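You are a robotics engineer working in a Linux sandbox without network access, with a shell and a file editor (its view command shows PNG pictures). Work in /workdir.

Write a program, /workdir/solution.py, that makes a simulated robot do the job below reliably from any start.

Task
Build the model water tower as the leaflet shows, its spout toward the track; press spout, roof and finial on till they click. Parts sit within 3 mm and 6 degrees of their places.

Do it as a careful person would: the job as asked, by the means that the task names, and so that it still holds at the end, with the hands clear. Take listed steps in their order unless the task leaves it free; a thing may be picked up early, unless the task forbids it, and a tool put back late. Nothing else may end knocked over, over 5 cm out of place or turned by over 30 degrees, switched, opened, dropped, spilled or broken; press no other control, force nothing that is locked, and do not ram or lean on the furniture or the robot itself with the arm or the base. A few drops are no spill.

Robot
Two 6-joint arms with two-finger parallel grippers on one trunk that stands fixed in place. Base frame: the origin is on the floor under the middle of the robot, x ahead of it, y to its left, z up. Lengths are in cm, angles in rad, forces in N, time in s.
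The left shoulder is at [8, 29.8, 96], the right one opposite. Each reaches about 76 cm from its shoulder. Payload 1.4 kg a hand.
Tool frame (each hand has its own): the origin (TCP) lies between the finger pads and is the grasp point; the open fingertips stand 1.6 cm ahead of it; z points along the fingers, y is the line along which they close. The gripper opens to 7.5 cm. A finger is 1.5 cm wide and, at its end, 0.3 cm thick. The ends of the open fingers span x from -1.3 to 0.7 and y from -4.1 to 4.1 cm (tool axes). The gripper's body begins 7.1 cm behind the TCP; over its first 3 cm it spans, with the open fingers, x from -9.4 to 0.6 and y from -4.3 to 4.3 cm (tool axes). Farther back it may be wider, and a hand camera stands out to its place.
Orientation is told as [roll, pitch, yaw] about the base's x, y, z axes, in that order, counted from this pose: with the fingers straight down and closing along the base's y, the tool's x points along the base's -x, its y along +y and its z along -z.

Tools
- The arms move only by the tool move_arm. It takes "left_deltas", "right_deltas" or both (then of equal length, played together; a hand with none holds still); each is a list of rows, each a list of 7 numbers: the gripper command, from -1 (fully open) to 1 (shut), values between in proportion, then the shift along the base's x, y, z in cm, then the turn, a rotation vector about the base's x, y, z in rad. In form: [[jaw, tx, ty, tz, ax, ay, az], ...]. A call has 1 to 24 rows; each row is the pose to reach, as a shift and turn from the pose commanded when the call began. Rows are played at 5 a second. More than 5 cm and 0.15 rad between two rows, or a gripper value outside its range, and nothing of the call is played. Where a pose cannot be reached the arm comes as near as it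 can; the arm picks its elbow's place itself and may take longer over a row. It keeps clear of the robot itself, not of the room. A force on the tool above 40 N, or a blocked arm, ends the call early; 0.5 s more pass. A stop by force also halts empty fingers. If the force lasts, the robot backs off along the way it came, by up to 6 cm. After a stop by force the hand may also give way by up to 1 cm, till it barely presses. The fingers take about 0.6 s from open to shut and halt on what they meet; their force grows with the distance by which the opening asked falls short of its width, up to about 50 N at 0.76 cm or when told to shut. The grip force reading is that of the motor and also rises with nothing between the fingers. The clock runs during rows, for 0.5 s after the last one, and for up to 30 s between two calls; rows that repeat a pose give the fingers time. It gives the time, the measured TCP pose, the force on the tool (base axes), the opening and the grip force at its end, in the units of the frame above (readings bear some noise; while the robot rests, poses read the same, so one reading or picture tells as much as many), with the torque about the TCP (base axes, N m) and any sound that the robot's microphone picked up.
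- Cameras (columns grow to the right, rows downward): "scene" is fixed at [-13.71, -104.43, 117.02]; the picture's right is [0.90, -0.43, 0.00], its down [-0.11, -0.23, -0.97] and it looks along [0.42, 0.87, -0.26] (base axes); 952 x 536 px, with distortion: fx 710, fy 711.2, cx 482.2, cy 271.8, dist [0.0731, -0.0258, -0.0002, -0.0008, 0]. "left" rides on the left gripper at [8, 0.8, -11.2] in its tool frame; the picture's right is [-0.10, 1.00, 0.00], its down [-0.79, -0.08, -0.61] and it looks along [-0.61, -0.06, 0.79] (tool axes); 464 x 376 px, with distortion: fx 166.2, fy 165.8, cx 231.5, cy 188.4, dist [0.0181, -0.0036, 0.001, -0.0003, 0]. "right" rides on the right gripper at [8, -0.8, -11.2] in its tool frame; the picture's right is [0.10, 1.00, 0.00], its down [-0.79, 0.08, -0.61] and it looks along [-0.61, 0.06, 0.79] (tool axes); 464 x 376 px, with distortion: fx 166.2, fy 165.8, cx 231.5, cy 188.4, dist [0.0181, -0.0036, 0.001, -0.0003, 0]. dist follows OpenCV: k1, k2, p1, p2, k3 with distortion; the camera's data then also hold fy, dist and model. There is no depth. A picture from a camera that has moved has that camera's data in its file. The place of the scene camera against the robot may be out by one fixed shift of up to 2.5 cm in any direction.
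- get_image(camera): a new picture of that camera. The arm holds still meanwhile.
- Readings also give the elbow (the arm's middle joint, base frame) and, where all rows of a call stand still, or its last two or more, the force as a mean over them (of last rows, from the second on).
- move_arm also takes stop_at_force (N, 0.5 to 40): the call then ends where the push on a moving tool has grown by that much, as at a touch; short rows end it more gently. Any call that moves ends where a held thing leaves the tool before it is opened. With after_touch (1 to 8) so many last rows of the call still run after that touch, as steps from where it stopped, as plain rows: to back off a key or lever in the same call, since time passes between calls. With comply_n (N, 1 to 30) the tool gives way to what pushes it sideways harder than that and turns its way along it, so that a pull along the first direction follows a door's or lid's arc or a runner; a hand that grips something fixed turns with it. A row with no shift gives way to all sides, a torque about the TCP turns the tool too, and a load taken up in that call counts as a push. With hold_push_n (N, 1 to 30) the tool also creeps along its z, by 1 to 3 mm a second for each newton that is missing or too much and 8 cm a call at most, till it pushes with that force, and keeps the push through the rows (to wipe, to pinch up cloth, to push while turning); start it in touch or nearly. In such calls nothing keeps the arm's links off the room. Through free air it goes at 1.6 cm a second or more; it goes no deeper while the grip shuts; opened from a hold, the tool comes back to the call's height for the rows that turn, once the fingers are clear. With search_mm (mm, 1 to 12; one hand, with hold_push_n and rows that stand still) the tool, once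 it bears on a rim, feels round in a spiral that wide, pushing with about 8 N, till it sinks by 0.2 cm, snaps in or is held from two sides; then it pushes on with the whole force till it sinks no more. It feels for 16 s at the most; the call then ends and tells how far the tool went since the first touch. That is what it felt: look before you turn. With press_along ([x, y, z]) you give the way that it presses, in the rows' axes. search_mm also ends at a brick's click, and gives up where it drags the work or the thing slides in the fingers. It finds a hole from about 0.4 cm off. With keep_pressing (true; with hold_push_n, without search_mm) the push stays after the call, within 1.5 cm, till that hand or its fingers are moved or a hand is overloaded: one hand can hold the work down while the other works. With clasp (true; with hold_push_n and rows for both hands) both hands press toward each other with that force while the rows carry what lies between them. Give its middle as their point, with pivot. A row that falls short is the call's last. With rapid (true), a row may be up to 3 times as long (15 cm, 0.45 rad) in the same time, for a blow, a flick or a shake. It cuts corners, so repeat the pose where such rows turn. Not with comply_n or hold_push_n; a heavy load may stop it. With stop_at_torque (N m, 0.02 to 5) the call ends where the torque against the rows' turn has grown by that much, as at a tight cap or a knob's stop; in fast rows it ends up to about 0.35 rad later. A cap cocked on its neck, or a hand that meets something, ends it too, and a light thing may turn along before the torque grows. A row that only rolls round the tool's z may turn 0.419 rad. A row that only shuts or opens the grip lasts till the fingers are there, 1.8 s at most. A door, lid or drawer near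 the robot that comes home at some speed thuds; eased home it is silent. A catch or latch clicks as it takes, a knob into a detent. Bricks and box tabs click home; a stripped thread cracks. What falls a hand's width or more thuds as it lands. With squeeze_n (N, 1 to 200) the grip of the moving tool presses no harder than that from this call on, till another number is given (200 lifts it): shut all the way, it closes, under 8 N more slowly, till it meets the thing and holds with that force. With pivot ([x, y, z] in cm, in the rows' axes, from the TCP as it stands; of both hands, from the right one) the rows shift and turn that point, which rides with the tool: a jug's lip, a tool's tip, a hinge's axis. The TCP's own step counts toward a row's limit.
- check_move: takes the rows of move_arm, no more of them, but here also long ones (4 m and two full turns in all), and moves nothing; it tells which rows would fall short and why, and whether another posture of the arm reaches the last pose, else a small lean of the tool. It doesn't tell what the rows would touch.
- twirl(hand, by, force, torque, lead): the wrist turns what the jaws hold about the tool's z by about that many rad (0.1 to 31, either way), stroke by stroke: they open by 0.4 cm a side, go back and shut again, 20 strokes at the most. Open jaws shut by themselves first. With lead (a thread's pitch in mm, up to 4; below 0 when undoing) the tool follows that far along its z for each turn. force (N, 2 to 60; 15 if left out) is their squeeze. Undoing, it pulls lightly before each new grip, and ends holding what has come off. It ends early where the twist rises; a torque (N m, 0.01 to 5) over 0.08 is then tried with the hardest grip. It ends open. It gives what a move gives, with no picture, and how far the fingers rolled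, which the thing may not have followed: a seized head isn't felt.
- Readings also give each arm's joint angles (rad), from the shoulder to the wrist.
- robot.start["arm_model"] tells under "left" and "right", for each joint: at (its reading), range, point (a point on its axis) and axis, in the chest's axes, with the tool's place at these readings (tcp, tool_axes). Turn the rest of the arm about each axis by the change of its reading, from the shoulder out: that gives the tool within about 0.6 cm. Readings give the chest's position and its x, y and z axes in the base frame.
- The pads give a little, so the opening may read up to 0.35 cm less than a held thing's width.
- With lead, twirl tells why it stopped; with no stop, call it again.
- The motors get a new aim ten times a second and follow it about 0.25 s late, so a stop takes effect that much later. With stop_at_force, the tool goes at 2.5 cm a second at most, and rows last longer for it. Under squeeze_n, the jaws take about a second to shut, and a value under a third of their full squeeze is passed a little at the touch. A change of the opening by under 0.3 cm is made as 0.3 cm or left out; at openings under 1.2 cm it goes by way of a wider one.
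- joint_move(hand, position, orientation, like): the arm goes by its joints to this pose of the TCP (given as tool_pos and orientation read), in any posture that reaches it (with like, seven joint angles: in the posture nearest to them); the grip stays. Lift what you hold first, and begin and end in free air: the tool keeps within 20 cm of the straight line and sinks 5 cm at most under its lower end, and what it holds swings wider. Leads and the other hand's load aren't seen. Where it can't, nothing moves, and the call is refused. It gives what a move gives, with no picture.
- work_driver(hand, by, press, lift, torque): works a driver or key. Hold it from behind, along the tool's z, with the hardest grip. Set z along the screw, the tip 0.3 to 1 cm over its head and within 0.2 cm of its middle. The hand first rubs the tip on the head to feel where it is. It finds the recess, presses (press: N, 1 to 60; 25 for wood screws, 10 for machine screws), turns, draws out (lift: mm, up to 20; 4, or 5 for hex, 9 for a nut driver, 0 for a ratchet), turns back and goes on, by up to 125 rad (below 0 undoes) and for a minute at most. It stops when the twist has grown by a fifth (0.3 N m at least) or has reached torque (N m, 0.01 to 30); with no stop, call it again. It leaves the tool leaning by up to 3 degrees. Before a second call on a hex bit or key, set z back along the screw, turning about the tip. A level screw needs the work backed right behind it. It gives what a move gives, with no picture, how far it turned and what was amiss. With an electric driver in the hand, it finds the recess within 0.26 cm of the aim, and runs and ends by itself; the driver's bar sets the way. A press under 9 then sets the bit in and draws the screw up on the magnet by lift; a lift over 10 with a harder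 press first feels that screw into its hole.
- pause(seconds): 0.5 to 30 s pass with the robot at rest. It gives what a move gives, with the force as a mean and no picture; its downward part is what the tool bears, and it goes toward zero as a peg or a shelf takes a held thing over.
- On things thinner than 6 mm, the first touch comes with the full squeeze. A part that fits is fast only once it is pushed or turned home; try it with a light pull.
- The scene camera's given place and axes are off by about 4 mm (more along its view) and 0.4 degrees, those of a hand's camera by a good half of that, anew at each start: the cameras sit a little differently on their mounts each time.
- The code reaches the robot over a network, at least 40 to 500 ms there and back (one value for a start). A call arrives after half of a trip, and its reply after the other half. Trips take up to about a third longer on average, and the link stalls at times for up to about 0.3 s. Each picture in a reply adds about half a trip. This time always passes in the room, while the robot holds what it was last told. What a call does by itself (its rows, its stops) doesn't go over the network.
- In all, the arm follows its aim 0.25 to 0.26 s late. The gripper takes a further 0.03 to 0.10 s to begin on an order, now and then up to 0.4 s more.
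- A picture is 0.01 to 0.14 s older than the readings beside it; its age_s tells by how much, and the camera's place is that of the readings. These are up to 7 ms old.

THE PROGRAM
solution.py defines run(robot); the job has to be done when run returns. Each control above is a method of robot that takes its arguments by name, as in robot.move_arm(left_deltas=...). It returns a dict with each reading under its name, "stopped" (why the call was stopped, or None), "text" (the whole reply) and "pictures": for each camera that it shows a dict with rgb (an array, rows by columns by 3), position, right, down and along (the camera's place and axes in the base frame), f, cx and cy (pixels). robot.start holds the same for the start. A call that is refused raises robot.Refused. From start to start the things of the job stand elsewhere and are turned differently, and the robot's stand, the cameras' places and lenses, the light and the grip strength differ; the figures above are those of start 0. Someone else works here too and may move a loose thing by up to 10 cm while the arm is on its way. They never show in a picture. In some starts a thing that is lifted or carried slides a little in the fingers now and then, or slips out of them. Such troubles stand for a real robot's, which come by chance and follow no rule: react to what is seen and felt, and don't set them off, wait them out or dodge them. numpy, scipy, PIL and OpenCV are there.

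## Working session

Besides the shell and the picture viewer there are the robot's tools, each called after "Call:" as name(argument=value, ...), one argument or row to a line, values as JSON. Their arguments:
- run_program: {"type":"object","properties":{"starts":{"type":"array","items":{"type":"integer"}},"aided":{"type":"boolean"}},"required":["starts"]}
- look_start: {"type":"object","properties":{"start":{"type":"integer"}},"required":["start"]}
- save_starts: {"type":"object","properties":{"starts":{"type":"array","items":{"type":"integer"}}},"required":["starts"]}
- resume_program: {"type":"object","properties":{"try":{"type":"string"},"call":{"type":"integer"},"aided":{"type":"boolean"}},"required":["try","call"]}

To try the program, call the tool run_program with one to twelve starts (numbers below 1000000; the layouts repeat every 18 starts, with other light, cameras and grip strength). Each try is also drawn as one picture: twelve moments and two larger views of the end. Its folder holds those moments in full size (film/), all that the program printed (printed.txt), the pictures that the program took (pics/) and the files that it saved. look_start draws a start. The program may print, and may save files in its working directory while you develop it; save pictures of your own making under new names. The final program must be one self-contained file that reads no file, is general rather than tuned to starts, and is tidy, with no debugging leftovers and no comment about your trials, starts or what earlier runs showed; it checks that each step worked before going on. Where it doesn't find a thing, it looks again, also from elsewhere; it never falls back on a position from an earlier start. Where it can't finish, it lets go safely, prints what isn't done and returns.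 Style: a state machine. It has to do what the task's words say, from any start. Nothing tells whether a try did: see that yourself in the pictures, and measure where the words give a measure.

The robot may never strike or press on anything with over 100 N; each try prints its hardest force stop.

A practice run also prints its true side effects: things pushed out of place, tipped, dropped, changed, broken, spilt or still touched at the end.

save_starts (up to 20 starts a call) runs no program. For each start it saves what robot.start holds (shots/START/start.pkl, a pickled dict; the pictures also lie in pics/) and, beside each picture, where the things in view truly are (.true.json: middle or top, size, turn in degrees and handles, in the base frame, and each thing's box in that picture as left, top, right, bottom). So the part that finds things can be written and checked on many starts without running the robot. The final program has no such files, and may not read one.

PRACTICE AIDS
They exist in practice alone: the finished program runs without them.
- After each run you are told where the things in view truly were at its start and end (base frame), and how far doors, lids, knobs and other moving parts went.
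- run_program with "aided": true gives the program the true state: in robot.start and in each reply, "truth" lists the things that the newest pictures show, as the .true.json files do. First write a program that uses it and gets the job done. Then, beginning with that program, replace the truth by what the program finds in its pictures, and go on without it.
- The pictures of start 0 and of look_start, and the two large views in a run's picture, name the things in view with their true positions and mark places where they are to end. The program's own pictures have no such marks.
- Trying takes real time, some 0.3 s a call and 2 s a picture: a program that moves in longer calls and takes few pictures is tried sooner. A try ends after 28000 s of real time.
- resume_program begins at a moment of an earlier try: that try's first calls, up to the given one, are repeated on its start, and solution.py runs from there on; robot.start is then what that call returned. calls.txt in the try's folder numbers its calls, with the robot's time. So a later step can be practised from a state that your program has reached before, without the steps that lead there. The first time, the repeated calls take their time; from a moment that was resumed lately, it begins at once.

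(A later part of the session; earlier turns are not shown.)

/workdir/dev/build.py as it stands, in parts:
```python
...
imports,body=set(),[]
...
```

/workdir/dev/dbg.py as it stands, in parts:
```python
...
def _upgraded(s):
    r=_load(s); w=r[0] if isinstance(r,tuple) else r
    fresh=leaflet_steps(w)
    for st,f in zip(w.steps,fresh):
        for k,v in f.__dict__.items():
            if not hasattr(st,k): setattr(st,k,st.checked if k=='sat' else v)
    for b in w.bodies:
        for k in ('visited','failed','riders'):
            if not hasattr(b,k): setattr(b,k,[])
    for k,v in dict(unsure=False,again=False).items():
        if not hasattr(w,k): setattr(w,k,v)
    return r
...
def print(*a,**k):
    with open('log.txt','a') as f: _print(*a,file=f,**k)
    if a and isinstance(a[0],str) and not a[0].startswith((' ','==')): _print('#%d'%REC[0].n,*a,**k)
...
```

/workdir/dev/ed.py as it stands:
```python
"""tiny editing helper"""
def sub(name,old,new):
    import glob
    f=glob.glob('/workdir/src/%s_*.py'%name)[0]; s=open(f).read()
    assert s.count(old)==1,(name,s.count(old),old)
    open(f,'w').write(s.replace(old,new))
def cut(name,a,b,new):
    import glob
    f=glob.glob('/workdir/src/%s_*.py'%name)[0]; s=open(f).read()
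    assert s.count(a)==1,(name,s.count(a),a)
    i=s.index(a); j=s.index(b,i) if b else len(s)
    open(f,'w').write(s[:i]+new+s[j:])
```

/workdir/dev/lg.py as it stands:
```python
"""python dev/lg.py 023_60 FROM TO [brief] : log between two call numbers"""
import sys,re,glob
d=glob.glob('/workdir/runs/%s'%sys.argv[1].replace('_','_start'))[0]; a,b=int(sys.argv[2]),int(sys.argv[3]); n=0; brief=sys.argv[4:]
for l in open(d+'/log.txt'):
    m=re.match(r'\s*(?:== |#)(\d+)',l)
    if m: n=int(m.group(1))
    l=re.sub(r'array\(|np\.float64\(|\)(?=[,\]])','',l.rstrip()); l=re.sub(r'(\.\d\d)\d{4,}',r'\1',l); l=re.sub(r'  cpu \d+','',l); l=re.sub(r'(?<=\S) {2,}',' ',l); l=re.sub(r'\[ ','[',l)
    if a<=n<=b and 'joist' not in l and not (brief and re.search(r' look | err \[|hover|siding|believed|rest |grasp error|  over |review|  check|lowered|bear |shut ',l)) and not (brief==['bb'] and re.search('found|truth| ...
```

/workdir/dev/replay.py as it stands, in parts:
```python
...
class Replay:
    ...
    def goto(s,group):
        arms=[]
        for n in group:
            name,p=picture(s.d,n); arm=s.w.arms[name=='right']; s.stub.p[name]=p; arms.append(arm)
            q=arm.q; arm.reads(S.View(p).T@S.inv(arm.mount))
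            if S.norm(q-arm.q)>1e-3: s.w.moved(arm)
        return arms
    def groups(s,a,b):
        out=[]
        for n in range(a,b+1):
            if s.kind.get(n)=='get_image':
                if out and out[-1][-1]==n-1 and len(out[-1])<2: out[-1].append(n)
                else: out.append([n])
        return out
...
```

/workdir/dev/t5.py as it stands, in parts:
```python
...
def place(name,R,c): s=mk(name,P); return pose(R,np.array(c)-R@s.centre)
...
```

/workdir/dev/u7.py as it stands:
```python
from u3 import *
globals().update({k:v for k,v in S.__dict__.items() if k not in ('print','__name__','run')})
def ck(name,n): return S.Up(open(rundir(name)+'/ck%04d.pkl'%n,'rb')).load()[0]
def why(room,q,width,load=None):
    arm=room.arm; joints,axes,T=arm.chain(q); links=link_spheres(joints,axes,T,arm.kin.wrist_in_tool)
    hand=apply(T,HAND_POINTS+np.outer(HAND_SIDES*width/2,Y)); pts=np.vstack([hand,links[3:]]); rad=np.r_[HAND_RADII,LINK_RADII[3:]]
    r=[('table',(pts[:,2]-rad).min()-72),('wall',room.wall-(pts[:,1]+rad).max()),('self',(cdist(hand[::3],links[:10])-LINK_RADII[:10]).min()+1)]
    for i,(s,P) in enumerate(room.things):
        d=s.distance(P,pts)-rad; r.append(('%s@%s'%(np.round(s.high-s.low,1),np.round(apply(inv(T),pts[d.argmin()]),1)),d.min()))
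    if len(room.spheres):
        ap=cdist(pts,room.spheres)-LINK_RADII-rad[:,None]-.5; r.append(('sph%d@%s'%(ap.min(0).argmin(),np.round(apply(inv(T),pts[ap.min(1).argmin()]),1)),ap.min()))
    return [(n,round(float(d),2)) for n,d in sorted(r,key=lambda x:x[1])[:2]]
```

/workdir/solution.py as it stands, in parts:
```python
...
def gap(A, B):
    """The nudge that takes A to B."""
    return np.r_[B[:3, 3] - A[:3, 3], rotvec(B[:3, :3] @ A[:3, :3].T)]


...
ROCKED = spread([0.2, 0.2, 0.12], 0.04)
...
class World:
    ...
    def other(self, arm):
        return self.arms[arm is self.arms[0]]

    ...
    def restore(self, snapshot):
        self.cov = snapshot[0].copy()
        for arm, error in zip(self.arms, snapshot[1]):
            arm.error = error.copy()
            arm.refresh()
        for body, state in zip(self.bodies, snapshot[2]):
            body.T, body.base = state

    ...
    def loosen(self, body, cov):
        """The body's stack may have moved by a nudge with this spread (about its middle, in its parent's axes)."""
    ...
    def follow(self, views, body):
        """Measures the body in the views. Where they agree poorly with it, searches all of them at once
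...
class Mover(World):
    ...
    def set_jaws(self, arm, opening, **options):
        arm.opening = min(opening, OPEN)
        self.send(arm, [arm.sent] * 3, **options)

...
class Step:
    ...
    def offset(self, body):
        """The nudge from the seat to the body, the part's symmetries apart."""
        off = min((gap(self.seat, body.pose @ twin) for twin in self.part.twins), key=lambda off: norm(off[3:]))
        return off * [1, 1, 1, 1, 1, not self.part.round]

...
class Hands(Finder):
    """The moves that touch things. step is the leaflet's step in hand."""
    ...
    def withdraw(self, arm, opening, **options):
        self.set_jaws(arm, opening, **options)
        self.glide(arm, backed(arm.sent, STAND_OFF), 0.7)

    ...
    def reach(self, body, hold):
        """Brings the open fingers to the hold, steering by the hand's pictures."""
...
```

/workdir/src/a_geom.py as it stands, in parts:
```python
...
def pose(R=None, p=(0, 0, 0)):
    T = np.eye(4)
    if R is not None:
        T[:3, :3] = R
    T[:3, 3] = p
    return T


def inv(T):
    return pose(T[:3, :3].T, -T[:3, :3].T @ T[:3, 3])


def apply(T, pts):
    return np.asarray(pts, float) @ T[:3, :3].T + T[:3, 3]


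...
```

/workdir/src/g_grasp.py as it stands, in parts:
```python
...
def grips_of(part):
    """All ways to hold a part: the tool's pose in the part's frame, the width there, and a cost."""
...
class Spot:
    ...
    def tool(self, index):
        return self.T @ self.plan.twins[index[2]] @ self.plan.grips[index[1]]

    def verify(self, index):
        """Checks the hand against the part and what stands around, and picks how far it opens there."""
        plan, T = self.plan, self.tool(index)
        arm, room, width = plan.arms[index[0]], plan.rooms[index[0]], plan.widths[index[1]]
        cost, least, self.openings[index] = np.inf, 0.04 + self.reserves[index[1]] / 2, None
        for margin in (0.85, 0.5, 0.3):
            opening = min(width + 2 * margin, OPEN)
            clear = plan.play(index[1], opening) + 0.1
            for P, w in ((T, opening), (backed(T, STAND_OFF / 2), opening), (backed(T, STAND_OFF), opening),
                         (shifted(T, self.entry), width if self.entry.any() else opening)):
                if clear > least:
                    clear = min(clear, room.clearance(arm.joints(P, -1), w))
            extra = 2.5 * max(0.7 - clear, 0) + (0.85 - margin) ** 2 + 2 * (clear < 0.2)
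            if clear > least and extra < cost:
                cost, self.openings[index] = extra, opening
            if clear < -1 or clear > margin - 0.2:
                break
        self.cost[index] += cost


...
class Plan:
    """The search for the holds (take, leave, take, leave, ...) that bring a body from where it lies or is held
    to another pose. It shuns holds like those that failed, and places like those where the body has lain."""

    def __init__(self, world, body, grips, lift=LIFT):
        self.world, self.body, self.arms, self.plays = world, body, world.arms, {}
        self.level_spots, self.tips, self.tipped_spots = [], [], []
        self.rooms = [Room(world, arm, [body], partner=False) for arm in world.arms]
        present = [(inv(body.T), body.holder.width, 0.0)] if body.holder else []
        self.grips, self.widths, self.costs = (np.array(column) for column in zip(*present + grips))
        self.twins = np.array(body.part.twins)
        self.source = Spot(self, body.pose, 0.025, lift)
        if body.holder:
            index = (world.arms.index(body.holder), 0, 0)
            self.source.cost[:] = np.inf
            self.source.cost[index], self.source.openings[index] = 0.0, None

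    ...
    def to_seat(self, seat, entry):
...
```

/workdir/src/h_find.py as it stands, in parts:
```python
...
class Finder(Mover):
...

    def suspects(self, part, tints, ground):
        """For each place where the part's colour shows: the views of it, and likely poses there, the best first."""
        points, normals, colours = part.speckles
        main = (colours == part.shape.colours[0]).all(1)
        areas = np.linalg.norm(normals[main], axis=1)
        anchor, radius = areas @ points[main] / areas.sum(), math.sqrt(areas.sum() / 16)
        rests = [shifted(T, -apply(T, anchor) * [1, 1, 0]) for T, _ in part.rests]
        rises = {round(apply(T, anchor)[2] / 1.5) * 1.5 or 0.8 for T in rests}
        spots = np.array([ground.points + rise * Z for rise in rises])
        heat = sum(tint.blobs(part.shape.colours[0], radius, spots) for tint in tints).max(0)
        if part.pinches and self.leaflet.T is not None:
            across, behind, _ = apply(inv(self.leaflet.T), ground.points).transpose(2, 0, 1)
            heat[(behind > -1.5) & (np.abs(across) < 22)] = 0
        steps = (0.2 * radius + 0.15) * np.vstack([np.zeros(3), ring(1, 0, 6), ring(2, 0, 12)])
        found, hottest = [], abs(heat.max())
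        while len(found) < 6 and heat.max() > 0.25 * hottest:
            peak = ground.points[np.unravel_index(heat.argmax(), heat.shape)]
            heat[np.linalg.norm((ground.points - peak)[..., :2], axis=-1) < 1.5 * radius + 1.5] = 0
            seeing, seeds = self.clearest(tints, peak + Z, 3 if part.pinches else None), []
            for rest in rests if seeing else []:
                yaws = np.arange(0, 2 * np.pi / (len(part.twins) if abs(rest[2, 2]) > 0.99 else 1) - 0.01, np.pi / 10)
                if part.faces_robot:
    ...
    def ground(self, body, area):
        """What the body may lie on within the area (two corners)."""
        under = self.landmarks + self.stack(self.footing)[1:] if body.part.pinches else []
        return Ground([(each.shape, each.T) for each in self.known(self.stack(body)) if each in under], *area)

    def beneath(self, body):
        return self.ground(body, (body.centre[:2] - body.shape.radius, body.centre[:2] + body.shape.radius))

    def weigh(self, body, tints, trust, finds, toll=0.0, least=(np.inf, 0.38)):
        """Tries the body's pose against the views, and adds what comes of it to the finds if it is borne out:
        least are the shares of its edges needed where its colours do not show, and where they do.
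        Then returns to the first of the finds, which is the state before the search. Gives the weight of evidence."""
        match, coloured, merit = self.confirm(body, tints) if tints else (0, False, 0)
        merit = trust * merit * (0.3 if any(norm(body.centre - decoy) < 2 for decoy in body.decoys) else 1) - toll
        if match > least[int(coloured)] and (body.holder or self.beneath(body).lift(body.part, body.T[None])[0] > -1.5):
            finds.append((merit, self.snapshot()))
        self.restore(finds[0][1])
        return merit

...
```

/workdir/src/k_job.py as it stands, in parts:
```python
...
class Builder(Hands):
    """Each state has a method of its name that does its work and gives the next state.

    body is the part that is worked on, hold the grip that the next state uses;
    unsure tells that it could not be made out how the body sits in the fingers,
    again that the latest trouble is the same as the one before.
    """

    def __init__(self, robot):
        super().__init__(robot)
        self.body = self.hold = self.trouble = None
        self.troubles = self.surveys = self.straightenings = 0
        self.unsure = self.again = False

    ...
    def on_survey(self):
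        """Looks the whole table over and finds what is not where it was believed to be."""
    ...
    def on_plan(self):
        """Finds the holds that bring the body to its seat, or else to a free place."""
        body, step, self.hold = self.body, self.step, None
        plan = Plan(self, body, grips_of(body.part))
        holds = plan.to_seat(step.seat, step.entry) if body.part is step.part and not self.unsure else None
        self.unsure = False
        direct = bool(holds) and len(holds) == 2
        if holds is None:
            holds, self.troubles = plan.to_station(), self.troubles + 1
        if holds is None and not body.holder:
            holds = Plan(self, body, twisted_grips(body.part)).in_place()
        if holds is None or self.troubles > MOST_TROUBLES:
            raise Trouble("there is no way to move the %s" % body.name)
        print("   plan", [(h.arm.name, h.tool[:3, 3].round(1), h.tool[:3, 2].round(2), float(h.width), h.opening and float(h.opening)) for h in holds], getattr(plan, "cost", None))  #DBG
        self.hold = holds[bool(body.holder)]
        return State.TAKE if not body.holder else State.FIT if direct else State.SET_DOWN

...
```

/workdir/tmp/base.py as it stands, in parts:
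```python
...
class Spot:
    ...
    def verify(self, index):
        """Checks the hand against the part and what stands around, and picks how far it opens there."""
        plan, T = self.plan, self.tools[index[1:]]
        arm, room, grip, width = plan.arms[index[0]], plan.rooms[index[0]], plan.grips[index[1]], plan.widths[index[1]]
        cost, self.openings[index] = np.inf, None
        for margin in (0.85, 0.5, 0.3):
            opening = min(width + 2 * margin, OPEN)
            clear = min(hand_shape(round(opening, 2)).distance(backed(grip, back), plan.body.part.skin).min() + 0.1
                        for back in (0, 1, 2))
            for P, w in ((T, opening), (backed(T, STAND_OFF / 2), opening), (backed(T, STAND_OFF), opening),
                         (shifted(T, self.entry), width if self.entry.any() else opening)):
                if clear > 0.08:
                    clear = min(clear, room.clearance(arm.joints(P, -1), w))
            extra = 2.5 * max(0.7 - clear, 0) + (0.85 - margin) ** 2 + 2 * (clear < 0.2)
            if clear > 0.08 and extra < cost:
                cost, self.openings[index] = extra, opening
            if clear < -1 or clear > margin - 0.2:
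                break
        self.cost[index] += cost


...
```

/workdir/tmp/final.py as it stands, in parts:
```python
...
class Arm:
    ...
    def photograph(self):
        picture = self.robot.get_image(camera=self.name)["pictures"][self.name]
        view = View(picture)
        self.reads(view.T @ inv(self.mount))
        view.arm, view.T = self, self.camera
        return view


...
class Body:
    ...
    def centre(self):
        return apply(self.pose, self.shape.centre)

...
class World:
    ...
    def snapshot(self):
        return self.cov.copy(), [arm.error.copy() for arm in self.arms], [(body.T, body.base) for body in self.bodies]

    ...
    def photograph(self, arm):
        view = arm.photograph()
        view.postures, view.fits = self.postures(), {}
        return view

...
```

```bash
cd /workdir; cp -r src src_bak13; cd dev; cat > e13.py <<'EOF'
from ed import *
sub('h','''        if part.pinches and self.leaflet.T is not None:
            across, behind, _ = apply(inv(self.leaflet.T), ground.points).transpose(2, 0, 1)
            heat[(behind > -1.5) & (np.abs(across) < 22)] = 0
''','''        heat[self.on_leaflet(part, ground.points)] = 0
''')
sub('h','''    def suspects(self, part, tints, ground):''','''    def on_leaflet(self, part, points):
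        """Whether what looks like the part at these points would be one of the leaflet's drawings."""
        if not part.pinches or self.leaflet.T is None:
            return np.zeros(points.shape[:-1], bool)
        local = apply(inv(self.leaflet.T), points)
        return (local[..., 1] > -1.5) & (np.abs(local[..., 0]) < 22)

    def suspects(self, part, tints, ground):''')
sub('h','''        if match > least[int(coloured)] and (body.holder or self.beneath(body).lift(body.part, body.T[None])[0] > -1.5):
            finds.append((merit, self.snapshot()))
''','''        if match > least[int(coloured)] and (body.holder or self.may_lie(body)):
            finds.append((merit, self.snapshot()))
''')
sub('h','''    def weigh(self, body,''','''    def may_lie(self, body):
        """Whether the body can be where it is believed: neither in mid-air nor on the leaflet."""
        lift = self.beneath(body).lift(body.part, body.T[None])[0]
        return lift > -1.5 and not self.on_leaflet(body.part, body.centre)

    def weigh(self, body,''')
sub('g','''        cost, least, self.openings[index] = np.inf, 0.04 + self.reserves[index[1]] / 2, None
''','''        cost, self.openings[index] = np.inf, None
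        least = 0.04 + self.reserves[index[1]] / 2 - plan.leniency * (index[1] == 0)
''')
sub('g','''    to another pose. It shuns holds like those that failed, and places like those where the body has lain."""
''','''    to another pose. It shuns holds like those that failed, and places like those where the body has lain.
    The more often the body has been taken, the less room is asked for the grip in which it is now held."""
''')
sub('g','''        self.twins = np.array(body.part.twins)
''','''        self.twins = np.array(body.part.twins)
        self.leniency = 0.04 * np.clip(len(body.visited) - 1, 0, 2) * bool(body.holder)
''')
EOF
python e13.py; cd ..; python dev/build.py; cat dev/u3.py | head -30; grep -n "def apply" -A3 src/a_geom.py
```

```text
"""offline planning on the surveyed layouts"""
from replay import *
import time
from numpy import degrees
def load(n): return S.Up(open('/workdir/tmp/sv%d.pkl'%n,'rb')).load()
def stand(w,arm,T,width):
    arm.reads(arm.kin.forward(arm.joints(T,-1))); arm.width=width
def home(w):
    for a in w.arms: stand(w,a,S.pose(S.HAND_DOWN,[29,31*a.side,100]),7.5)
S.print=lambda *a,**k:None
if __name__=='__main__':
  for n in map(int,sys.argv[1:]):
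    w=load(n); out=[]; used=[]
    for st in w.steps:
        home(w)
        b=next(b for b in w.parts if b.part is st.part and b not in used); used.append(b); t=time.process_time()
        if b.T is None: out.append(b.name+' LOST'); w.put(b,st.seat,S.spread(.1,.01)); b.base=st.base; continue
        if b.part is S.CASING and b.T[2,2]<-.5: w.reframe(b,S.pose(S.rot(np.pi*S.X),6.9*S.Z))
        if not b.base: w.rest(b)
        p=S.Plan(w,b,S.grips_of(b.part)); h=p.to_seat(st.seat,st.entry); t=time.process_time()-t
        s='%s:%s %.1f'%(b.name[-6:-2],'NONE' if h is None else ''.join(x.arm.name[0] for x in h[::2]),p.cost)+(' %.0fs'%t if t>8 else '')
        w.put(b,st.seat,S.spread(.1,.01)); b.base=st.base
        if h:
            hold=h[-1]; s+=' L%.0f'%degrees(S.angle(hold.tool[:3,2],-S.Z))
            arm=hold.arm; T=S.shifted(hold.tool,(st.mouth+.3)*S.Z); stand(w,arm,T,hold.width); w.put(b,S.inv(hold.twin@hold.grip),S.spread(.1,.01),arm)
            got=[]; w.travel=lambda a,T,o=None: got.append((a,T)); t=time.process_time()
            w.watch(arm,st,[T,S.backed(hold.tool,3.5)]); eye=(got[0][1]@got[0][0].mount)[:3,3]-st.seat[:3,3]
            s+=' w%.0f/%.0f'%(S.norm(eye),time.process_time()-t)
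            w.put(b,st.seat,S.spread(.1,.01)); b.base=st.base
            if st.click:
50:def apply(T, pts):
51-    return np.asarray(pts, float) @ T[:3, :3].T + T[:3, 3]
52-
53-
```

```bash
cd /workdir/dev; cat replay.py | head -50; cat > t_d.py <<'EOF'
from u7 import *
for name,ns in (('044_320',(715,756,797)),('044_323',(274,305))):
  for n in ns:
    w=ck(name,n); w.unsure=False; print(name,n,len(w.body.visited),w.on_plan())
EOF
OMP_NUM_THREADS=1 python t_d.py 2>&1 | cut -c1-200
```

```text
"""Replays the looks of a run from a checkpoint with the present src.  from replay import *"""
import sys,os,glob,json,re,subprocess,types,builtins
import numpy as np, cv2
def module():
    out='/workdir/tmp/sol_%d.py'%os.getpid()
    subprocess.run(['python','/workdir/dev/build.py','out='+out],check=True)
    m=types.ModuleType('solution'); src=open(out).read(); os.remove(out); sys.modules['solution']=m
    exec(compile(src,'sol','exec'),m.__dict__); m.print=builtins.print; m.World.look=m._look
    return m
S=module(); np.set_printoptions(precision=3,suppress=True,linewidth=200)
def rundir(name): return sorted(glob.glob('/workdir/runs/%s'%name.replace('_','_start')))[0]
IDX={}
def picture(d,n):
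    if d not in IDX:
        fs=sorted((x for x in glob.glob(d+'/pics/*.json') if 'true' not in x and '/000_' not in x),key=lambda x:int(os.path.basename(x).split('_')[0]))
        ns=[int(l.split()[0]) for l in open(d+'/calls.txt') if 'get_image' in l]
        IDX[d]=dict(zip(ns[::-1],fs[::-1]))
    f=[IDX[d][n]]
    p=json.load(open(f[0])); p['rgb']=cv2.imread(f[0][:-4]+'png')[...,::-1].copy()
    return f[0].split('_')[-1][:-5],p
class Stub:
    def get_image(s,camera): return {'pictures':{camera:s.p[camera]}}
class Replay:
    def __init__(s,name,call):
        s.d=rundir(name); s.n=call
        s.w,s.state=S.Up(open(s.d+'/ck%04d.pkl'%call,'rb')).load()
        s.kind={int(l.split()[0]):l.split()[-1] for l in open(s.d+'/calls.txt')}
        s.stub=Stub(); s.stub.p={}
        for a in s.w.arms:
            a.robot=s.stub
            if not hasattr(a,'rested'): a.rested=a.q
            if not hasattr(a,'lens'):
                p=json.load(open(s.d+'/pics/000_%s.json'%a.name)); p['rgb']=np.zeros((376,464,3)); a.lens=S.View(p)
    def goto(s,group):
        arms=[]
        for n in group:
            name,p=picture(s.d,n); arm=s.w.arms[name=='right']; s.stub.p[name]=p; arms.append(arm)
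            q=arm.q; arm.reads(S.View(p).T@S.inv(arm.mount))
            if S.norm(q-arm.q)>1e-3: s.w.moved(arm)
        return arms
    def groups(s,a,b):
        out=[]
        for n in range(a,b+1):
            if s.kind.get(n)=='get_image':
                if out and out[-1][-1]==n-1 and len(out[-1])<2: out[-1].append(n)
                else: out.append([n])
        return out
fits_text=S.fits_text
def sheet(ims,c,name='/workdir/m.png'):
    ims=list(ims)
044_320 715 1 State.SET_DOWN
044_320 756 2 State.FIT
044_320 797 3 State.FIT
044_323 274 2 State.SET_DOWN
044_323 305 3 State.SET_DOWN
```

```bash
cd /workdir/dev; cat > t_e.py <<'EOF'
from u7 import *
import sys
for name in sys.argv[1:]:
    r=Replay(name,0); w=r.w
    end=int(re.findall(r'== (\d+) (?:CHOOSE|SURVEY)',open(r.d+'/log.txt').read())[1])
    ns=[n for g in r.groups(1,end) for n in g]
    def shot(n):
        arm=r.goto([n])[0]; return World.photograph(w,arm)
    it=iter(ns)
    w.photograph=lambda arm: shot(next(it))
    w.overview=lambda shaken: [shot(n) for n in it]
    print(name,w.on_survey(),' '.join('%s%s'%(b.name[-6:],None if b.T is None else b.centre.round(0)) for b in w.parts))
EOF
export OMP_NUM_THREADS=1; (python t_e.py 044_309 044_316 2>&1 | cut -c1-400) & (python t_e.py 044_318 2>&1 | cut -c1-400; cat > t_d.py <<'EOF'
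from u7 import *
for n in (274,305):
    w=ck('044_323',n); b=w.body; plan=Plan(w,b,grips_of(b.part)); h=plan.to_seat(w.step.seat,w.step.entry)
    print(n,h and [(x.tool[:3,3].round(1),x.tool[:3,2].round(2)) for x in h], inv(b.T)[:3,3].round(2))
EOF
python t_d.py | cut -c1-400); wait
```

```text
044_318 State.CHOOSE casing[ 41. -32.  76.] bent[ 46. -23.  76.] bent[ 36. -23.  77.] atform[31. 32. 74.] spout[45. 24. 73.] tank[52. 25. 75.] roof[51. 13. 74.] finial[41. 18. 73.] ladder[ 46. -33.  79.]
274 [(array([46.7, 21.6, 76.4]), array([ 0.  , -0.48, -0.88])), (array([49.3, 10.9, 73.8]), array([ 0.  , -0.5 , -0.86])), (array([49.3, 11. , 73.8]), array([-0.  , -0.5 , -0.87])), (array([48.9, 11.5, 73.7]), array([ 0.62, -0.36, -0.7 ])), (array([49. ,  9.8, 73.9]), array([ 0.2 ,  0.35, -0.91])), (array([34.6, 10.7, 83.9]), array([-0.42, -0.82, -0.4 ]))] [ 1.22 -0.56  1.52]
305 None [ 1.08 -0.66  1.53]
044_309 State.CHOOSE casing[ 26. -32.  76.] bent[ 41. -23.  77.] bent[ 31. -23.  77.] atform[28. 32. 74.] spout[28. 25. 73.] tank[43. 28. 75.] roof[46. 13. 74.] finial[38. 28. 73.] ladder[ 41. -33.  79.]
044_316 State.CHOOSE casing[ 37. -26.  76.] bent[ 51. -18.  77.] bent[ 41. -18.  77.] atform[36. 31. 74.] spout[56. 24. 73.] tank[57. 30. 75.] roof[44. 16. 74.] finial[35. 15. 73.] ladder[ 51. -28.  79.]
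```

```bash
cd /workdir/dev; cat > e14.py <<'EOF'
from ed import *
sub('k','''        """Finds the holds that bring the body to its seat, or else to a free place."""
''','''        """Finds the holds that bring the body to its seat, or else to a free place.
        Where the grip has turned out so that the way is longer than foreseen, the foreseen hold counts as failed."""
''')
sub('k','''        self.unsure = False
        direct = bool(holds) and len(holds) == 2
''','''        if body.holder and self.foreseen and not self.unsure and (not holds or len(holds) > len(self.foreseen)):
            body.failed.append(self.foreseen[1])
        self.unsure, self.foreseen = False, None if body.holder else holds
        direct = bool(holds) and len(holds) == 2
''')
sub('k','self.body = self.hold = self.trouble = None','self.body = self.hold = self.foreseen = self.trouble = None')
sub('k','''    body is the part that is worked on, hold the grip that the next state uses;
''','''    body is the part that is worked on, hold the grip that the next state uses, foreseen the plan before the take;
''')
EOF
python e14.py; sed -i "s/dict(unsure=False,again=False)/dict(unsure=False,again=False,foreseen=None)/" dbg.py; cat > t_d.py <<'EOF'
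from u7 import *
import time
def show(h): return h and [(x.arm.name[0],x.tool[:3,3].round(0).tolist(),x.tool[:3,2].round(1).tolist()) for x in h]
for name,n in (('044_323',289),('044_320',736)):
    w=ck(name,n); b=w.body
    for i in range(3):
        t=time.time(); plan=Plan(w,b,grips_of(b.part)); h=plan.to_seat(w.step.seat,w.step.entry)
        print(name,'%.1f %.0fs'%(plan.cost,time.time()-t),show(h)); b.failed.append(h[1])
w=ck('044_323',289); print(w.on_plan(),len(w.foreseen)); f=w.foreseen
w=ck('044_323',305); w.foreseen=f; print(w.on_plan(),len(w.body.failed),w.foreseen)
EOF
OMP_NUM_THREADS=1 python t_d.py | cut -c1-330
```

```text
044_323 21.8 18s [('l', [49.0, 11.0, 74.0], [0.0, -0.5, -0.9]), ('l', [49.0, 11.0, 74.0], [0.6, -0.4, -0.7]), ('l', [49.0, 10.0, 74.0], [0.2, 0.4, -0.9]), ('l', [35.0, 11.0, 84.0], [-0.4, -0.8, -0.4])]
044_323 22.4 17s [('l', [49.0, 11.0, 74.0], [0.0, -0.5, -0.9]), ('l', [46.0, 22.0, 74.0], [0.7, -0.0, -0.7]), ('l', [47.0, 21.0, 74.0], [0.0, 0.4, -0.9]), ('l', [35.0, 11.0, 84.0], [-0.4, -0.8, -0.4])]
044_323 22.5 16s [('l', [49.0, 11.0, 74.0], [0.0, -0.5, -0.9]), ('l', [47.0, -10.0, 74.0], [-0.0, -0.7, -0.7]), ('l', [45.0, -11.0, 74.0], [0.6, -0.0, -0.8]), ('l', [35.0, 11.0, 84.0], [-0.4, -0.7, -0.6])]
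044_320 8.4 7s [('l', [33.0, -6.0, 75.0], [0.2, 0.1, -1.0]), ('l', [52.0, 8.0, 83.0], [0.8, -0.5, -0.2])]
044_320 12.4 20s [('l', [33.0, -6.0, 75.0], [0.2, 0.1, -1.0]), ('l', [52.0, 8.0, 83.0], [0.8, -0.5, -0.2])]
044_320 16.4 22s [('l', [33.0, -6.0, 75.0], [0.2, 0.1, -1.0]), ('l', [52.0, 8.0, 83.0], [0.8, -0.5, -0.2])]
State.TAKE 4
State.SET_DOWN 1 None
```

```bash
cd /workdir; cp -r src src_bak14; python dev/build.py final && python dev/lint.py solution.py; wc -l solution.py; grep -n "DBG\|truth\|open(\|pickle\|traceback\|\.notes\|\.gains" solution.py; grep -n "print(" solution.py; awk 'length>120' solution.py | wc -l; grep -n -i "#.*\(start \|trial\|run \|debug\)" solution.py; python -c "
import solution; print(solution.run)"; cp solution.py tmp/final_v1.py; rm -rf __pycache__
```

```text
unused def run 2886
unused arg hear arm 1417
unused arg hear sound 1417
2887 solution.py
878:    """The readings come from the motors. error holds the estimate of what lies between them and the truth:
2597:                print("%s: %s" % (state.name.lower(), trouble))
2875:                print("finish: %s" % trouble)
2878:        print("not done: " + ", ".join(undone) if undone else "the water tower is built")
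0
<function run at 0x7fcebd76f100>
```

Call:
run_program(
  starts=[360,361,362,364,366,367,369],
  aided=false,
)

```text
start 360: the program ran to its end; ended at 1040 s after 681 calls; force stops 0; side effects: none; picture: runs/045_start360/film.png
truly, at the start (base frame, cm): water tower footing middle [56.6, 13.3, 73.0], turned -81.0 degrees; frost casing middle [36.3, -27.0, 73.0], turned -117.0 degrees; trestle bent middle [42.5, -8.5, 76.6], turned -90.0 degrees; trestle bent middle [52.5, -8.5, 76.6], turned -90.0 degrees; tank platform middle [42.0, 38.1, 74.2], turned -98.0 degrees; water tank middle [51.0, 43.3, 75.1], turned -146.0 degrees; tower ladder middle [52.5, -18.5, 79.2], turned -90.0 degrees; tank roof middle [37.9, 26.2, 74.3], turned 69.0 degrees; roof finial middle [51.3, 37.1, 73.2], turned 170.0 degrees; tank parts rack middle [47.5, 36.6, 72.8], turned -84.0 degrees; trestle parts rack middle [47.5, -13.0, 72.8], turned -90.0 degrees
truly, at the end (base frame, cm): water tower footing middle [56.7, 13.3, 73.0], turned -81.0 degrees; frost casing middle [58.4, 13.6, 76.7], turned -172.0 degrees; trestle bent middle [60.5, 13.9, 77.0], turned -81.0 degrees; trestle bent middle [56.4, 13.3, 77.0], turned -81.0 degrees; tank platform middle [57.7, 13.5, 81.0], turned -81.0 degrees; water tank middle [58.4, 13.6, 83.5], turned 165.0 degrees; tower ladder middle [62.1, 14.1, 79.6], turned -81.0 degrees; water spout middle [53.0, 12.8, 82.6], turned -80.0 degrees; tank roof middle [58.4, 13.6, 87.2], turned 34.0 degrees; roof finial middle [58.4, 13.6, 89.4], turned 131.0 degrees; tank parts rack middle [47.5, 36.6, 72.8], turned -84.0 degrees; trestle parts rack middle [47.5, -13.0, 72.8], turned -90.0 degrees
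take: the spout is not where it was
the water tower is built

start 361: the program ran to its end; ended at 774 s after 550 calls; force stops 0; side effects: none; picture: runs/045_start361/film.png
truly, at the start (base frame, cm): water tower footing middle [48.0, 6.1, 73.0], turned 76.0 degrees; frost casing middle [41.8, -21.4, 76.1], turned -133.0 degrees; trestle bent middle [42.1, -13.9, 76.6], turned -88.0 degrees; trestle bent middle [52.1, -13.6, 76.6], turned -88.0 degrees; tank platform middle [40.9, 41.6, 73.6], turned -91.0 degrees; water tank middle [61.7, 34.2, 75.1], turned 103.0 degrees; tower ladder middle [52.3, -23.6, 79.2], turned -88.0 degrees; water spout middle [60.3, 41.3, 72.8], turned 142.0 degrees; tank roof middle [52.2, 23.0, 74.3], turned 123.0 degrees; roof finial middle [44.1, 18.6, 72.6], turned -138.0 degrees; trestle parts rack middle [47.2, -18.3, 72.8], turned -88.0 degrees; tank parts rack middle [52.5, 31.0, 72.8], turned -90.0 degrees
truly, at the end (base frame, cm): water tower footing middle [48.0, 6.1, 73.0], turned 76.0 degrees; frost casing middle [46.2, 6.6, 76.7], turned -14.0 degrees; trestle bent middle [44.2, 7.1, 77.0], turned -104.0 degrees; trestle bent middle [48.3, 6.1, 77.0], turned -104.0 degrees; tank platform middle [46.9, 6.5, 81.0], turned 76.0 degrees; water tank middle [46.1, 6.7, 83.5], turned 88.0 degrees; tower ladder middle [42.7, 7.5, 79.6], turned -104.0 degrees; water spout middle [51.5, 5.4, 82.6], turned 79.0 degrees; tank roof middle [46.1, 6.7, 87.2], turned 103.0 degrees; roof finial middle [46.1, 6.6, 89.4], turned 56.0 degrees; trestle parts rack middle [47.2, -18.3, 72.8], turned -88.0 degrees; tank parts rack middle [52.5, 31.0, 72.8], turned -90.0 degrees
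the water tower is built

start 362: the program ran to its end; ended at 992 s after 679 calls; force stops 0; side effects: none; picture: runs/045_start362/film.png
truly, at the start (base frame, cm): water tower footing middle [40.4, -8.3, 73.0], turned -103.0 degrees; frost casing middle [37.8, -33.9, 76.1], turned 97.0 degrees; trestle bent middle [37.5, -28.5, 76.6], turned -90.0 degrees; trestle bent middle [47.5, -28.5, 76.6], turned -90.0 degrees; tank platform middle [40.8, 22.8, 74.4], turned 88.0 degrees; water tank middle [52.8, 18.1, 75.1], turned -106.0 degrees; tower ladder middle [47.5, -38.5, 79.2], turned -90.0 degrees; water spout middle [47.0, 21.6, 73.2], turned -126.0 degrees; tank roof middle [39.6, 5.6, 74.2], turned 79.0 degrees; trestle parts rack middle [42.5, -33.0, 72.8], turned -90.0 degrees; tank parts rack middle [45.5, 15.0, 72.8], turned -106.0 degrees
truly, at the end (base frame, cm): water tower footing middle [40.4, -8.3, 73.0], turned -103.0 degrees; frost casing middle [42.2, -8.7, 76.7], turned 167.0 degrees; trestle bent middle [44.3, -9.2, 77.0], turned -103.0 degrees; trestle bent middle [40.1, -8.2, 77.0], turned -103.0 degrees; tank platform middle [41.5, -8.6, 81.0], turned -103.0 degrees; water tank middle [42.1, -8.7, 83.5], turned -145.0 degrees; tower ladder middle [45.8, -9.5, 79.6], turned -103.0 degrees; water spout middle [36.9, -7.7, 82.6], turned -97.0 degrees; tank roof middle [42.1, -8.7, 87.2], turned -38.0 degrees; roof finial middle [42.1, -8.7, 89.4], turned -168.0 degrees; trestle parts rack middle [42.5, -33.0, 72.8], turned -90.0 degrees; tank parts rack middle [45.5, 15.0, 72.8], turned -106.0 degrees
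fit: the footing is not where it was
the water tower is built

start 364: the program ran to its end; ended at 982 s after 682 calls; force stops 0; side effects: none; picture: runs/045_start364/film.png
truly, at the start (base frame, cm): water tower footing middle [31.5, -9.4, 73.0], turned -167.0 degrees; frost casing middle [43.3, -34.7, 76.1], turned -96.0 degrees; trestle bent middle [32.4, -28.9, 76.6], turned -88.0 degrees; trestle bent middle [42.4, -28.4, 76.6], turned -88.0 degrees; tank platform middle [41.0, 25.0, 73.7], turned -25.0 degrees; water tank middle [49.3, 25.1, 74.8], turned 83.0 degrees; tower ladder middle [42.8, -38.4, 79.2], turned -88.0 degrees; water spout middle [47.2, 15.8, 73.2], turned -86.0 degrees; tank roof middle [30.8, 4.9, 74.2], turned 4.0 degrees; roof finial middle [31.7, 24.3, 73.2], turned 54.0 degrees; trestle parts rack middle [37.6, -33.1, 72.8], turned -88.0 degrees; tank parts rack middle [41.2, 13.8, 72.8], turned -98.0 degrees; water tower leaflet middle [69.0, -7.2, 85.3], turned -86.0 degrees
truly, at the end (base frame, cm): water tower footing middle [31.5, -9.4, 73.0], turned -167.0 degrees; frost casing middle [31.9, -11.2, 76.7], turned -78.0 degrees; trestle bent middle [32.3, -13.2, 77.0], turned 13.0 degrees; trestle bent middle [31.4, -9.1, 77.0], turned 13.0 degrees; tank platform middle [31.7, -10.4, 81.0], turned -167.0 degrees; water tank middle [31.8, -11.2, 83.5], turned -22.0 degrees; tower ladder middle [32.7, -14.8, 79.6], turned -168.0 degrees; water spout middle [30.6, -5.8, 82.6], turned -167.0 degrees; tank roof middle [31.8, -11.2, 87.2], turned -118.0 degrees; roof finial middle [31.8, -11.2, 89.4], turned -4.0 degrees; trestle parts rack middle [37.6, -33.1, 72.8], turned -88.0 degrees;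 tank parts rack middle [41.2, 13.7, 72.8], turned -97.0 degrees
the water tower is built

start 366: the program ran to its end; ended at 1012 s after 732 calls; force stops 0; side effects: none; picture: runs/045_start366/film.png
truly, at the start (base frame, cm): water tower footing middle [47.3, 8.7, 73.0], turned -10.0 degrees; frost casing middle [40.0, -19.6, 76.1], turned 75.0 degrees; trestle bent middle [43.5, -13.3, 76.6], turned -92.0 degrees; trestle bent middle [53.5, -13.6, 76.6], turned -92.0 degrees; tank platform middle [31.0, 40.2, 73.4], turned 146.0 degrees; water tank middle [51.9, 41.5, 75.0], turned 57.0 degrees; tower ladder middle [53.2, -23.6, 79.2], turned -92.0 degrees; water spout middle [36.0, 24.0, 73.2], turned 106.0 degrees; tank roof middle [54.4, 26.1, 74.2], turned 161.0 degrees; roof finial middle [45.8, 37.4, 73.2], turned 114.0 degrees; tank parts rack middle [42.5, 31.0, 72.8], turned -90.0 degrees; trestle parts rack middle [48.4, -17.9, 72.8], turned -92.0 degrees; water tower leaflet middle [74.6, 16.3, 85.3], turned -97.0 degrees
truly, at the end (base frame, cm): water tower footing middle [47.3, 8.7, 73.0], turned -10.0 degrees; frost casing middle [47.6, 10.4, 76.7], turned 80.0 degrees; trestle bent middle [48.0, 12.5, 77.0], turned 170.0 degrees; trestle bent middle [47.3, 8.4, 77.0], turned -10.0 degrees; tank platform middle [47.4, 9.6, 81.0], turned -10.0 degrees; water tank middle [47.6, 10.4, 83.5], turned -86.0 degrees; tower ladder middle [48.3, 14.1, 79.6], turned -10.0 degrees; water spout middle [46.5, 5.0, 82.6], turned -13.0 degrees; tank roof middle [47.6, 10.4, 87.2], turned 78.0 degrees; roof finial middle [47.6, 10.4, 89.4], turned -145.0 degrees; tank parts rack middle [42.5, 31.0, 72.8], turned -90.0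 degrees; trestle parts rack middle [48.4, -17.9, 72.8], turned -92.0 degrees
fit: the platform has slid in the fingers
take: there is no clear way for the right arm
regrip: the plan for the left hand is out of date
the water tower is built

start 367: the program ran to its end; ended at 1195 s after 752 calls; force stops 0; side effects: none; picture: runs/045_start367/film.png
truly, at the start (base frame, cm): water tower footing middle [34.5, 0.5, 73.0], turned -66.0 degrees; frost casing middle [37.9, -23.9, 76.1], turned -62.0 degrees; trestle bent middle [33.4, -18.7, 76.6], turned -86.0 degrees; trestle bent middle [43.3, -18.1, 76.6], turned -86.0 degrees; tank platform middle [27.4, 30.4, 74.1], turned -81.0 degrees; water tank middle [49.9, 33.3, 74.9], turned 169.0 degrees; tower ladder middle [44.0, -28.0, 79.2], turned -86.0 degrees; water spout middle [36.0, 15.6, 73.2], turned -116.0 degrees; tank roof middle [48.9, 15.7, 74.2], turned -23.0 degrees; roof finial middle [37.7, 36.6, 72.6], turned 23.0 degrees; trestle parts rack middle [38.7, -22.9, 72.8], turned -86.0 degrees; tank parts rack middle [37.5, 26.0, 72.8], turned -90.0 degrees; water tower leaflet middle [65.7, 8.9, 85.3], turned -85.0 degrees
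truly, at the end (base frame, cm): water tower footing middle [34.5, 0.5, 73.0], turned -66.0 degrees; frost casing middle [36.1, 1.2, 76.7], turned -155.0 degrees; trestle bent middle [38.1, 2.1, 77.0], turned -66.0 degrees; trestle bent middle [34.2, 0.3, 77.0], turned -66.0 degrees; tank platform middle [35.4, 0.9, 81.0], turned -66.0 degrees; water tank middle [36.1, 1.2, 83.5], turned 43.0 degrees; tower ladder middle [39.5, 2.8, 79.6], turned -66.0 degrees; water spout middle [31.1, -1.0, 82.6], turned -68.0 degrees; tank roof middle [36.1, 1.2, 87.2], turned -74.0 degrees; roof finial middle [36.1, 1.2, 89.4], turned 108.0 degrees; tank parts rack middle [37.5, 26.0, 72.8], turned -90.0 degrees; trestle parts rack middle [38.7, -22.9, 72.8], turned -86.0 degrees
plan: there is no way to move the ladder
the water tower is built

start 369: the program ran to its end; ended at 820 s after 582 calls; force stops 0; side effects: none; picture: runs/045_start369/film.png
truly, at the start (base frame, cm): water tower footing middle [54.5, 3.4, 73.0], turned 132.0 degrees; frost casing middle [45.9, -24.4, 76.1], turned 138.0 degrees; trestle bent middle [37.5, -18.5, 76.6], turned -90.0 degrees; trestle bent middle [47.5, -18.5, 76.6], turned -90.0 degrees; tank platform middle [38.6, 36.9, 73.8], turned -40.0 degrees; water tank middle [54.2, 28.7, 75.0], turned 16.0 degrees; tower ladder middle [47.5, -28.5, 79.2], turned -90.0 degrees; water spout middle [33.3, 23.4, 73.2], turned -166.0 degrees; tank roof middle [45.1, 19.6, 74.3], turned -121.0 degrees; roof finial middle [31.5, 18.7, 73.2], turned 67.0 degrees; trestle parts rack middle [42.5, -23.0, 72.8], turned -90.0 degrees; tank parts rack middle [42.5, 26.0, 72.8], turned -90.0 degrees
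truly, at the end (base frame, cm): water tower footing middle [54.5, 3.4, 73.0], turned 132.0 degrees; frost casing middle [53.2, 2.2, 76.7], turned -137.0 degrees; trestle bent middle [51.6, 0.8, 77.0], turned -48.0 degrees; trestle bent middle [54.8, 3.6, 77.0], turned -48.0 degrees; tank platform middle [53.8, 2.7, 81.0], turned 132.0 degrees; water tank middle [53.3, 2.3, 83.5], turned 9.0 degrees; tower ladder middle [50.4, -0.3, 79.6], turned -48.0 degrees; water spout middle [57.3, 5.9, 82.6], turned 132.0 degrees; tank roof middle [53.3, 2.3, 87.2], turned -124.0 degrees; roof finial middle [53.3, 2.3, 89.4], turned -68.0 degrees; tank parts rack middle [42.5, 26.0, 72.8], turned -90.0 degrees; trestle parts rack middle [42.5, -23.0, 72.8], turned -90.0 degrees
the water tower is built
```

```bash
cd /workdir; cat dev/build.py; ls runs/045_start362 runs/045_start362/film | tr '\n' ' '; ls runs/043_start217/ck03* runs/043_start211/ck03* runs/043_start211/ck04[0-4]* | tr '\n' ' '; sed -n '300,304p' runs/043_start217/calls.txt; python dev/lg.py 043_211 430 470 b | cut -c1-150
```

```text
"""python dev/build.py [final | RUN@CALL] [stop=N] : writes solution.py"""
import sys,glob,re
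args=sys.argv[1:]; final='final' in args
imports,body=set(),[]
for f in sorted(glob.glob('/workdir/src/[a-z]_*.py')):
    out=[]
    for line in open(f).read().split('\n'):
        if re.match(r'from [a-z]_\w+ import \*',line): continue
        if re.match(r'(import|from) \w',line): imports.add(line); continue
        if line.endswith('#DBG') and final: continue
        out.append(line)
    body.append('\n'.join(out).strip('\n'))
if 'from functools import partial' in imports: imports-={'from functools import partial','from functools import lru_cache'}; imports.add('from functools import lru_cache, partial')
std=sorted((i for i in imports if not re.search('cv2|numpy|scipy',i)),key=lambda i:(i.startswith('from'),i)); third=sorted(imports-set(std),key=lambda i:(i.startswith('from'),i))
text=open('/workdir/src/head.txt').read()+'\n'.join(std)+'\n\n'+'\n'.join(third)+'\n\n'+'\n\n\n'.join(body)+'\n'
if not final:
    res=next((a for a in args if '@' in a),None); stop=next((int(a[5:]) for a in args if a.startswith('stop=')),0)
    if res: r,c=res.split('@'); res=glob.glob('/workdir/runs/%s*'%r)[0]+'/ck%04d.pkl'%int(c)
    text+='\nRESUME=%r\nSTOP=%r\n'%(res,stop)+open('/workdir/dev/dbg.py').read()
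open(next((a[4:] for a in args if a.startswith('out=')),'/workdir/solution.py'),'w').write(text)
for a in args:
    if a.startswith('exp='): open('/workdir/solution.py','a').write(open('/workdir/dev/%s.py'%a[4:]).read())
runs/045_start362: calls.txt film film.png pics printed.txt solution.py  runs/045_start362/film: 00_0s.png 01_66s.png 02_92s.png 03_133s.png 04_168s.png 05_237s.png 06_297s.png 07_440s.png 08_545s.png 09_758s.png 10_894s.png 11_992s.png runs/043_start211/ck0302.pkl runs/043_start211/ck0313.pkl runs/043_start211/ck0320.pkl runs/043_start211/ck0331.pkl runs/043_start211/ck0363.pkl runs/043_start211/ck0369.pkl runs/043_start211/ck0371.pkl runs/043_start211/ck0430.pkl runs/043_start211/ck0432.pkl runs/043_start211/ck0434.pkl runs/043_start211/ck0437.pkl runs/043_start211/ck0443.pkl runs/043_start211/ck0445.pkl runs/043_start211/ck0447.pkl runs/043_start217/ck0300.pkl runs/043_start217/ck0302.pkl runs/043_start217/ck0315.pkl runs/043_start217/ck0322.pkl runs/043_start217/ck0328.pkl runs/043_start217/ck0339.pkl runs/043_start217/ck0364.pkl runs/043_start217/ck0373.pkl runs/043_start217/ck0375.pkl runs/043_start217/ck0381.pkl runs/043_start217/ck0391.pkl 300 575.9 s move_arm
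301 576.5 s get_image
302 577.4 s get_image
303 580.7 s move_arm
304 583.5 s move_arm
== 430 CHECK spout mem 517/593
== 432 CHOOSE spout mem 517/593
      truth [35.6 7.3 82.8] (-88.0, 0) est [35.917 7.53 82.781] -88 6
== 432 CHECK platform mem 517/593
check: there is no clear way for the right arm
== 434 RECOVER platform mem 517/593
== 437 CHOOSE platform mem 517/593
      truth [40.3 7.1 81. ] (-94.0, 0) est [40.392 7.279 81.084] -94 0
== 437 CHECK bent mem 517/593
== 443 CHOOSE bent mem 517/593
== 443 CHECK bent mem 517/593
== 445 CHOOSE bent mem 517/593
== 445 CHECK platform mem 517/593
== 447 CHOOSE platform mem 517/593
      truth [40.3 7.1 81. ] (-94.0, 0) est [40.451 7.343 81.032] -94 0
== 447 REGRIP spout mem 517/593
   plan [('left', [36.8, 7.5, 82.4], [0.9 , 0.04, -0.43], 4.09, 5.79)]
== 447 PRESS spout mem 517/593
     askew -0.019
     pinch 12 3.96 4.09 [-0.1 0.5 1.9]
   #463 TEXT heard: snap
     pinch 25 3.85 4.09 [-0.2 0.3 -1.6]
== 465 CHECK spout mem 517/593
== 470 CHOOSE spout mem 517/593
      truth [35.6 7.3 82.6] (-89.0, 0) est [35.823 7.618 82.62 ] -90 1
== 470 INSPECT tank mem 517/593
```

```bash
cd /workdir; cat > dev/x_pinch.py <<'EOF'

def _tr(rec):
    t=rec.all; s,p,f=t['spout'][0],t['platform'][0],t['footing'][0]
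    return 'TRUE spout %d plat %d tilt %d/%d z %.1f'%((s[1]-f[1]+180)%360-180,(p[1]-f[1]+180)%360-180,s[2],p[2],s[0][2])
def _turn(self,arms,body):
    before=self.snapshot()
    self.loosen(self.platform,ROCKED); self.loosen(body,body.leeway)
    views=[self.photograph(a) for a in arms]; mid=self.snapshot(); out=[]
    for vs in (views[-1:],views):
        self.restore(mid)
        for b in (self.footing,self.platform,body): self.follow(vs,b)
        out.append('%.1f (%s)'%(57.3*gap(self.platform.T,body.T)[5],' '.join('%.2f/%.0f'%(v.fits[body].match,v.fits[body].count) for v in vs)))
    self.restore(before)
    return out
def pinch_home(self,body,hold):
    arm,step,rec=hold.arm,self.step,hold.arm.robot
    for attempt in range(4):
        self.reach(self.platform,hold)
        print('X before: est %.1f'%(57.3*step.offset(body)[5]),_tr(rec))
        for sq in (4,12) if attempt<3 else (12,25,40):
            self.set_jaws(arm,0,squeeze_n=sq)
            print('X sq',sq,arm.width,step.clicked,_turn(self,[self.other(arm),arm],body),_tr(rec))
            if step.clicked: raise KeyboardInterrupt
        self.withdraw(arm,hold.opening,squeeze_n=200); self.loosen(body,body.leeway)
    raise KeyboardInterrupt
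Hands.pinch_home=pinch_home
_run=run
def run(robot):
    globals()['RESUME']='/workdir/runs/043_start217/ck0302.pkl' if abs(robot.start['time_s']-577.4)<3 else '/workdir/runs/043_start211/ck0447.pkl'
    _run(robot)
EOF
python dev/build.py 043_start217@302 exp=x_pinch; grep -n "^447 " runs/043_start211/calls.txt; python -c "import ast;ast.parse(open('solution.py').read())"
```

```text
447:447 878.4 s get_image
```

Call:
resume_program(
  try="043_start217",
  call=302,
  aided=true,
)

```text
start 217: the program ran to its end; ended at 679 s after 67 calls; force stops 0; side effects: tower deck is still touched; tower spout is still touched; picture: runs/046_start217/film.png
truly, at the start (base frame, cm): water tower footing middle [48.0, 6.1, 73.0], turned 76.0 degrees; frost casing middle [41.8, -21.4, 76.1], turned -133.0 degrees; trestle bent middle [42.1, -13.9, 76.6], turned -88.0 degrees; trestle bent middle [52.1, -13.6, 76.6], turned -88.0 degrees; tank platform middle [40.9, 41.6, 73.6], turned -91.0 degrees; water tank middle [61.7, 34.2, 75.1], turned 103.0 degrees; tower ladder middle [52.3, -23.6, 79.2], turned -88.0 degrees; water spout middle [60.3, 41.3, 72.8], turned 142.0 degrees; tank roof middle [52.2, 23.0, 74.3], turned 123.0 degrees; roof finial middle [44.1, 18.6, 72.6], turned -138.0 degrees; trestle parts rack middle [47.2, -18.3, 72.8], turned -88.0 degrees; tank parts rack middle [52.5, 31.0, 72.8], turned -90.0 degrees
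truly, at the end (base frame, cm): water tower footing middle [48.0, 6.1, 73.0], turned 76.0 degrees; frost casing middle [46.2, 6.6, 76.7], turned -14.0 degrees; trestle bent middle [44.2, 7.1, 77.0], turned -104.0 degrees; trestle bent middle [48.3, 6.1, 77.0], turned -104.0 degrees; tank platform middle [47.0, 6.5, 81.2], turned 76.0 degrees; water tank middle [61.7, 34.2, 75.1], turned 103.0 degrees; tower ladder middle [52.3, -23.6, 79.2], turned -88.0 degrees; water spout middle [51.5, 5.3, 82.7], turned 74.0 degrees; tank roof middle [52.2, 23.0, 74.3], turned 123.0 degrees; roof finial middle [44.1, 18.6, 72.6], turned -138.0 degrees; trestle parts rack middle [47.2, -18.3, 72.8], turned -88.0 degrees; tank parts rack middle [52.5, 31.0, 72.8], turned -90.0 degrees; water tower leaflet middle [81.4, 14.0, 85.3], turned -105.0 degrees
#313 X before: est 2.6 TRUE spout 3 plat 0 tilt 5/0 z 82.7
#316 X sq 4 4.02 False ['-0.5 (0.52/47)', '-0.1 (0.47/32 0.52/49)'] TRUE spout 2 plat 0 tilt 7/1 z 82.6
#319 X sq 12 3.96 False ['-0.6 (0.54/47)', '-0.6 (0.47/32 0.53/49)'] TRUE spout 1 plat 0 tilt 7/1 z 82.6
#327 X before: est 2.5 TRUE spout -3 plat 0 tilt 0/0 z 82.8
#330 X sq 4 4.06 False ['4.0 (0.54/47)', '-3.7 (0.49/31 0.47/48)'] TRUE spout -4 plat 0 tilt 3/2 z 82.6
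#333 X sq 12 3.98 False ['-3.8 (0.53/48)', '-3.9 (0.47/32 0.53/47)'] TRUE spout -4 plat 0 tilt 4/1 z 82.6
#345 X before: est -0.5 TRUE spout 1 plat 0 tilt 6/0 z 82.7
#348 X sq 4 4.08 False ['-0.1 (0.48/49)', '-0.3 (0.49/32 0.46/49)'] TRUE spout 2 plat 0 tilt 4/1 z 82.8
#351 X sq 12 3.98 False ['2.2 (0.45/47)', '-0.2 (0.43/29 0.46/49)'] TRUE spout 2 plat 0 tilt 4/1 z 82.8
#363 X before: est -3.8 TRUE spout -2 plat 0 tilt 0/0 z 82.8
#366 X sq 12 4.0 False ['-3.7 (0.50/49)', '-4.6 (0.50/31 0.48/49)'] TRUE spout -2 plat 0 tilt 0/1 z 82.8
#369 X sq 25 3.9 True ['-3.3 (0.47/47)', '-3.6 (0.52/30 0.51/49)'] TRUE spout -2 plat 0 tilt 1/1 z 82.7
#369 stopped for the test
```

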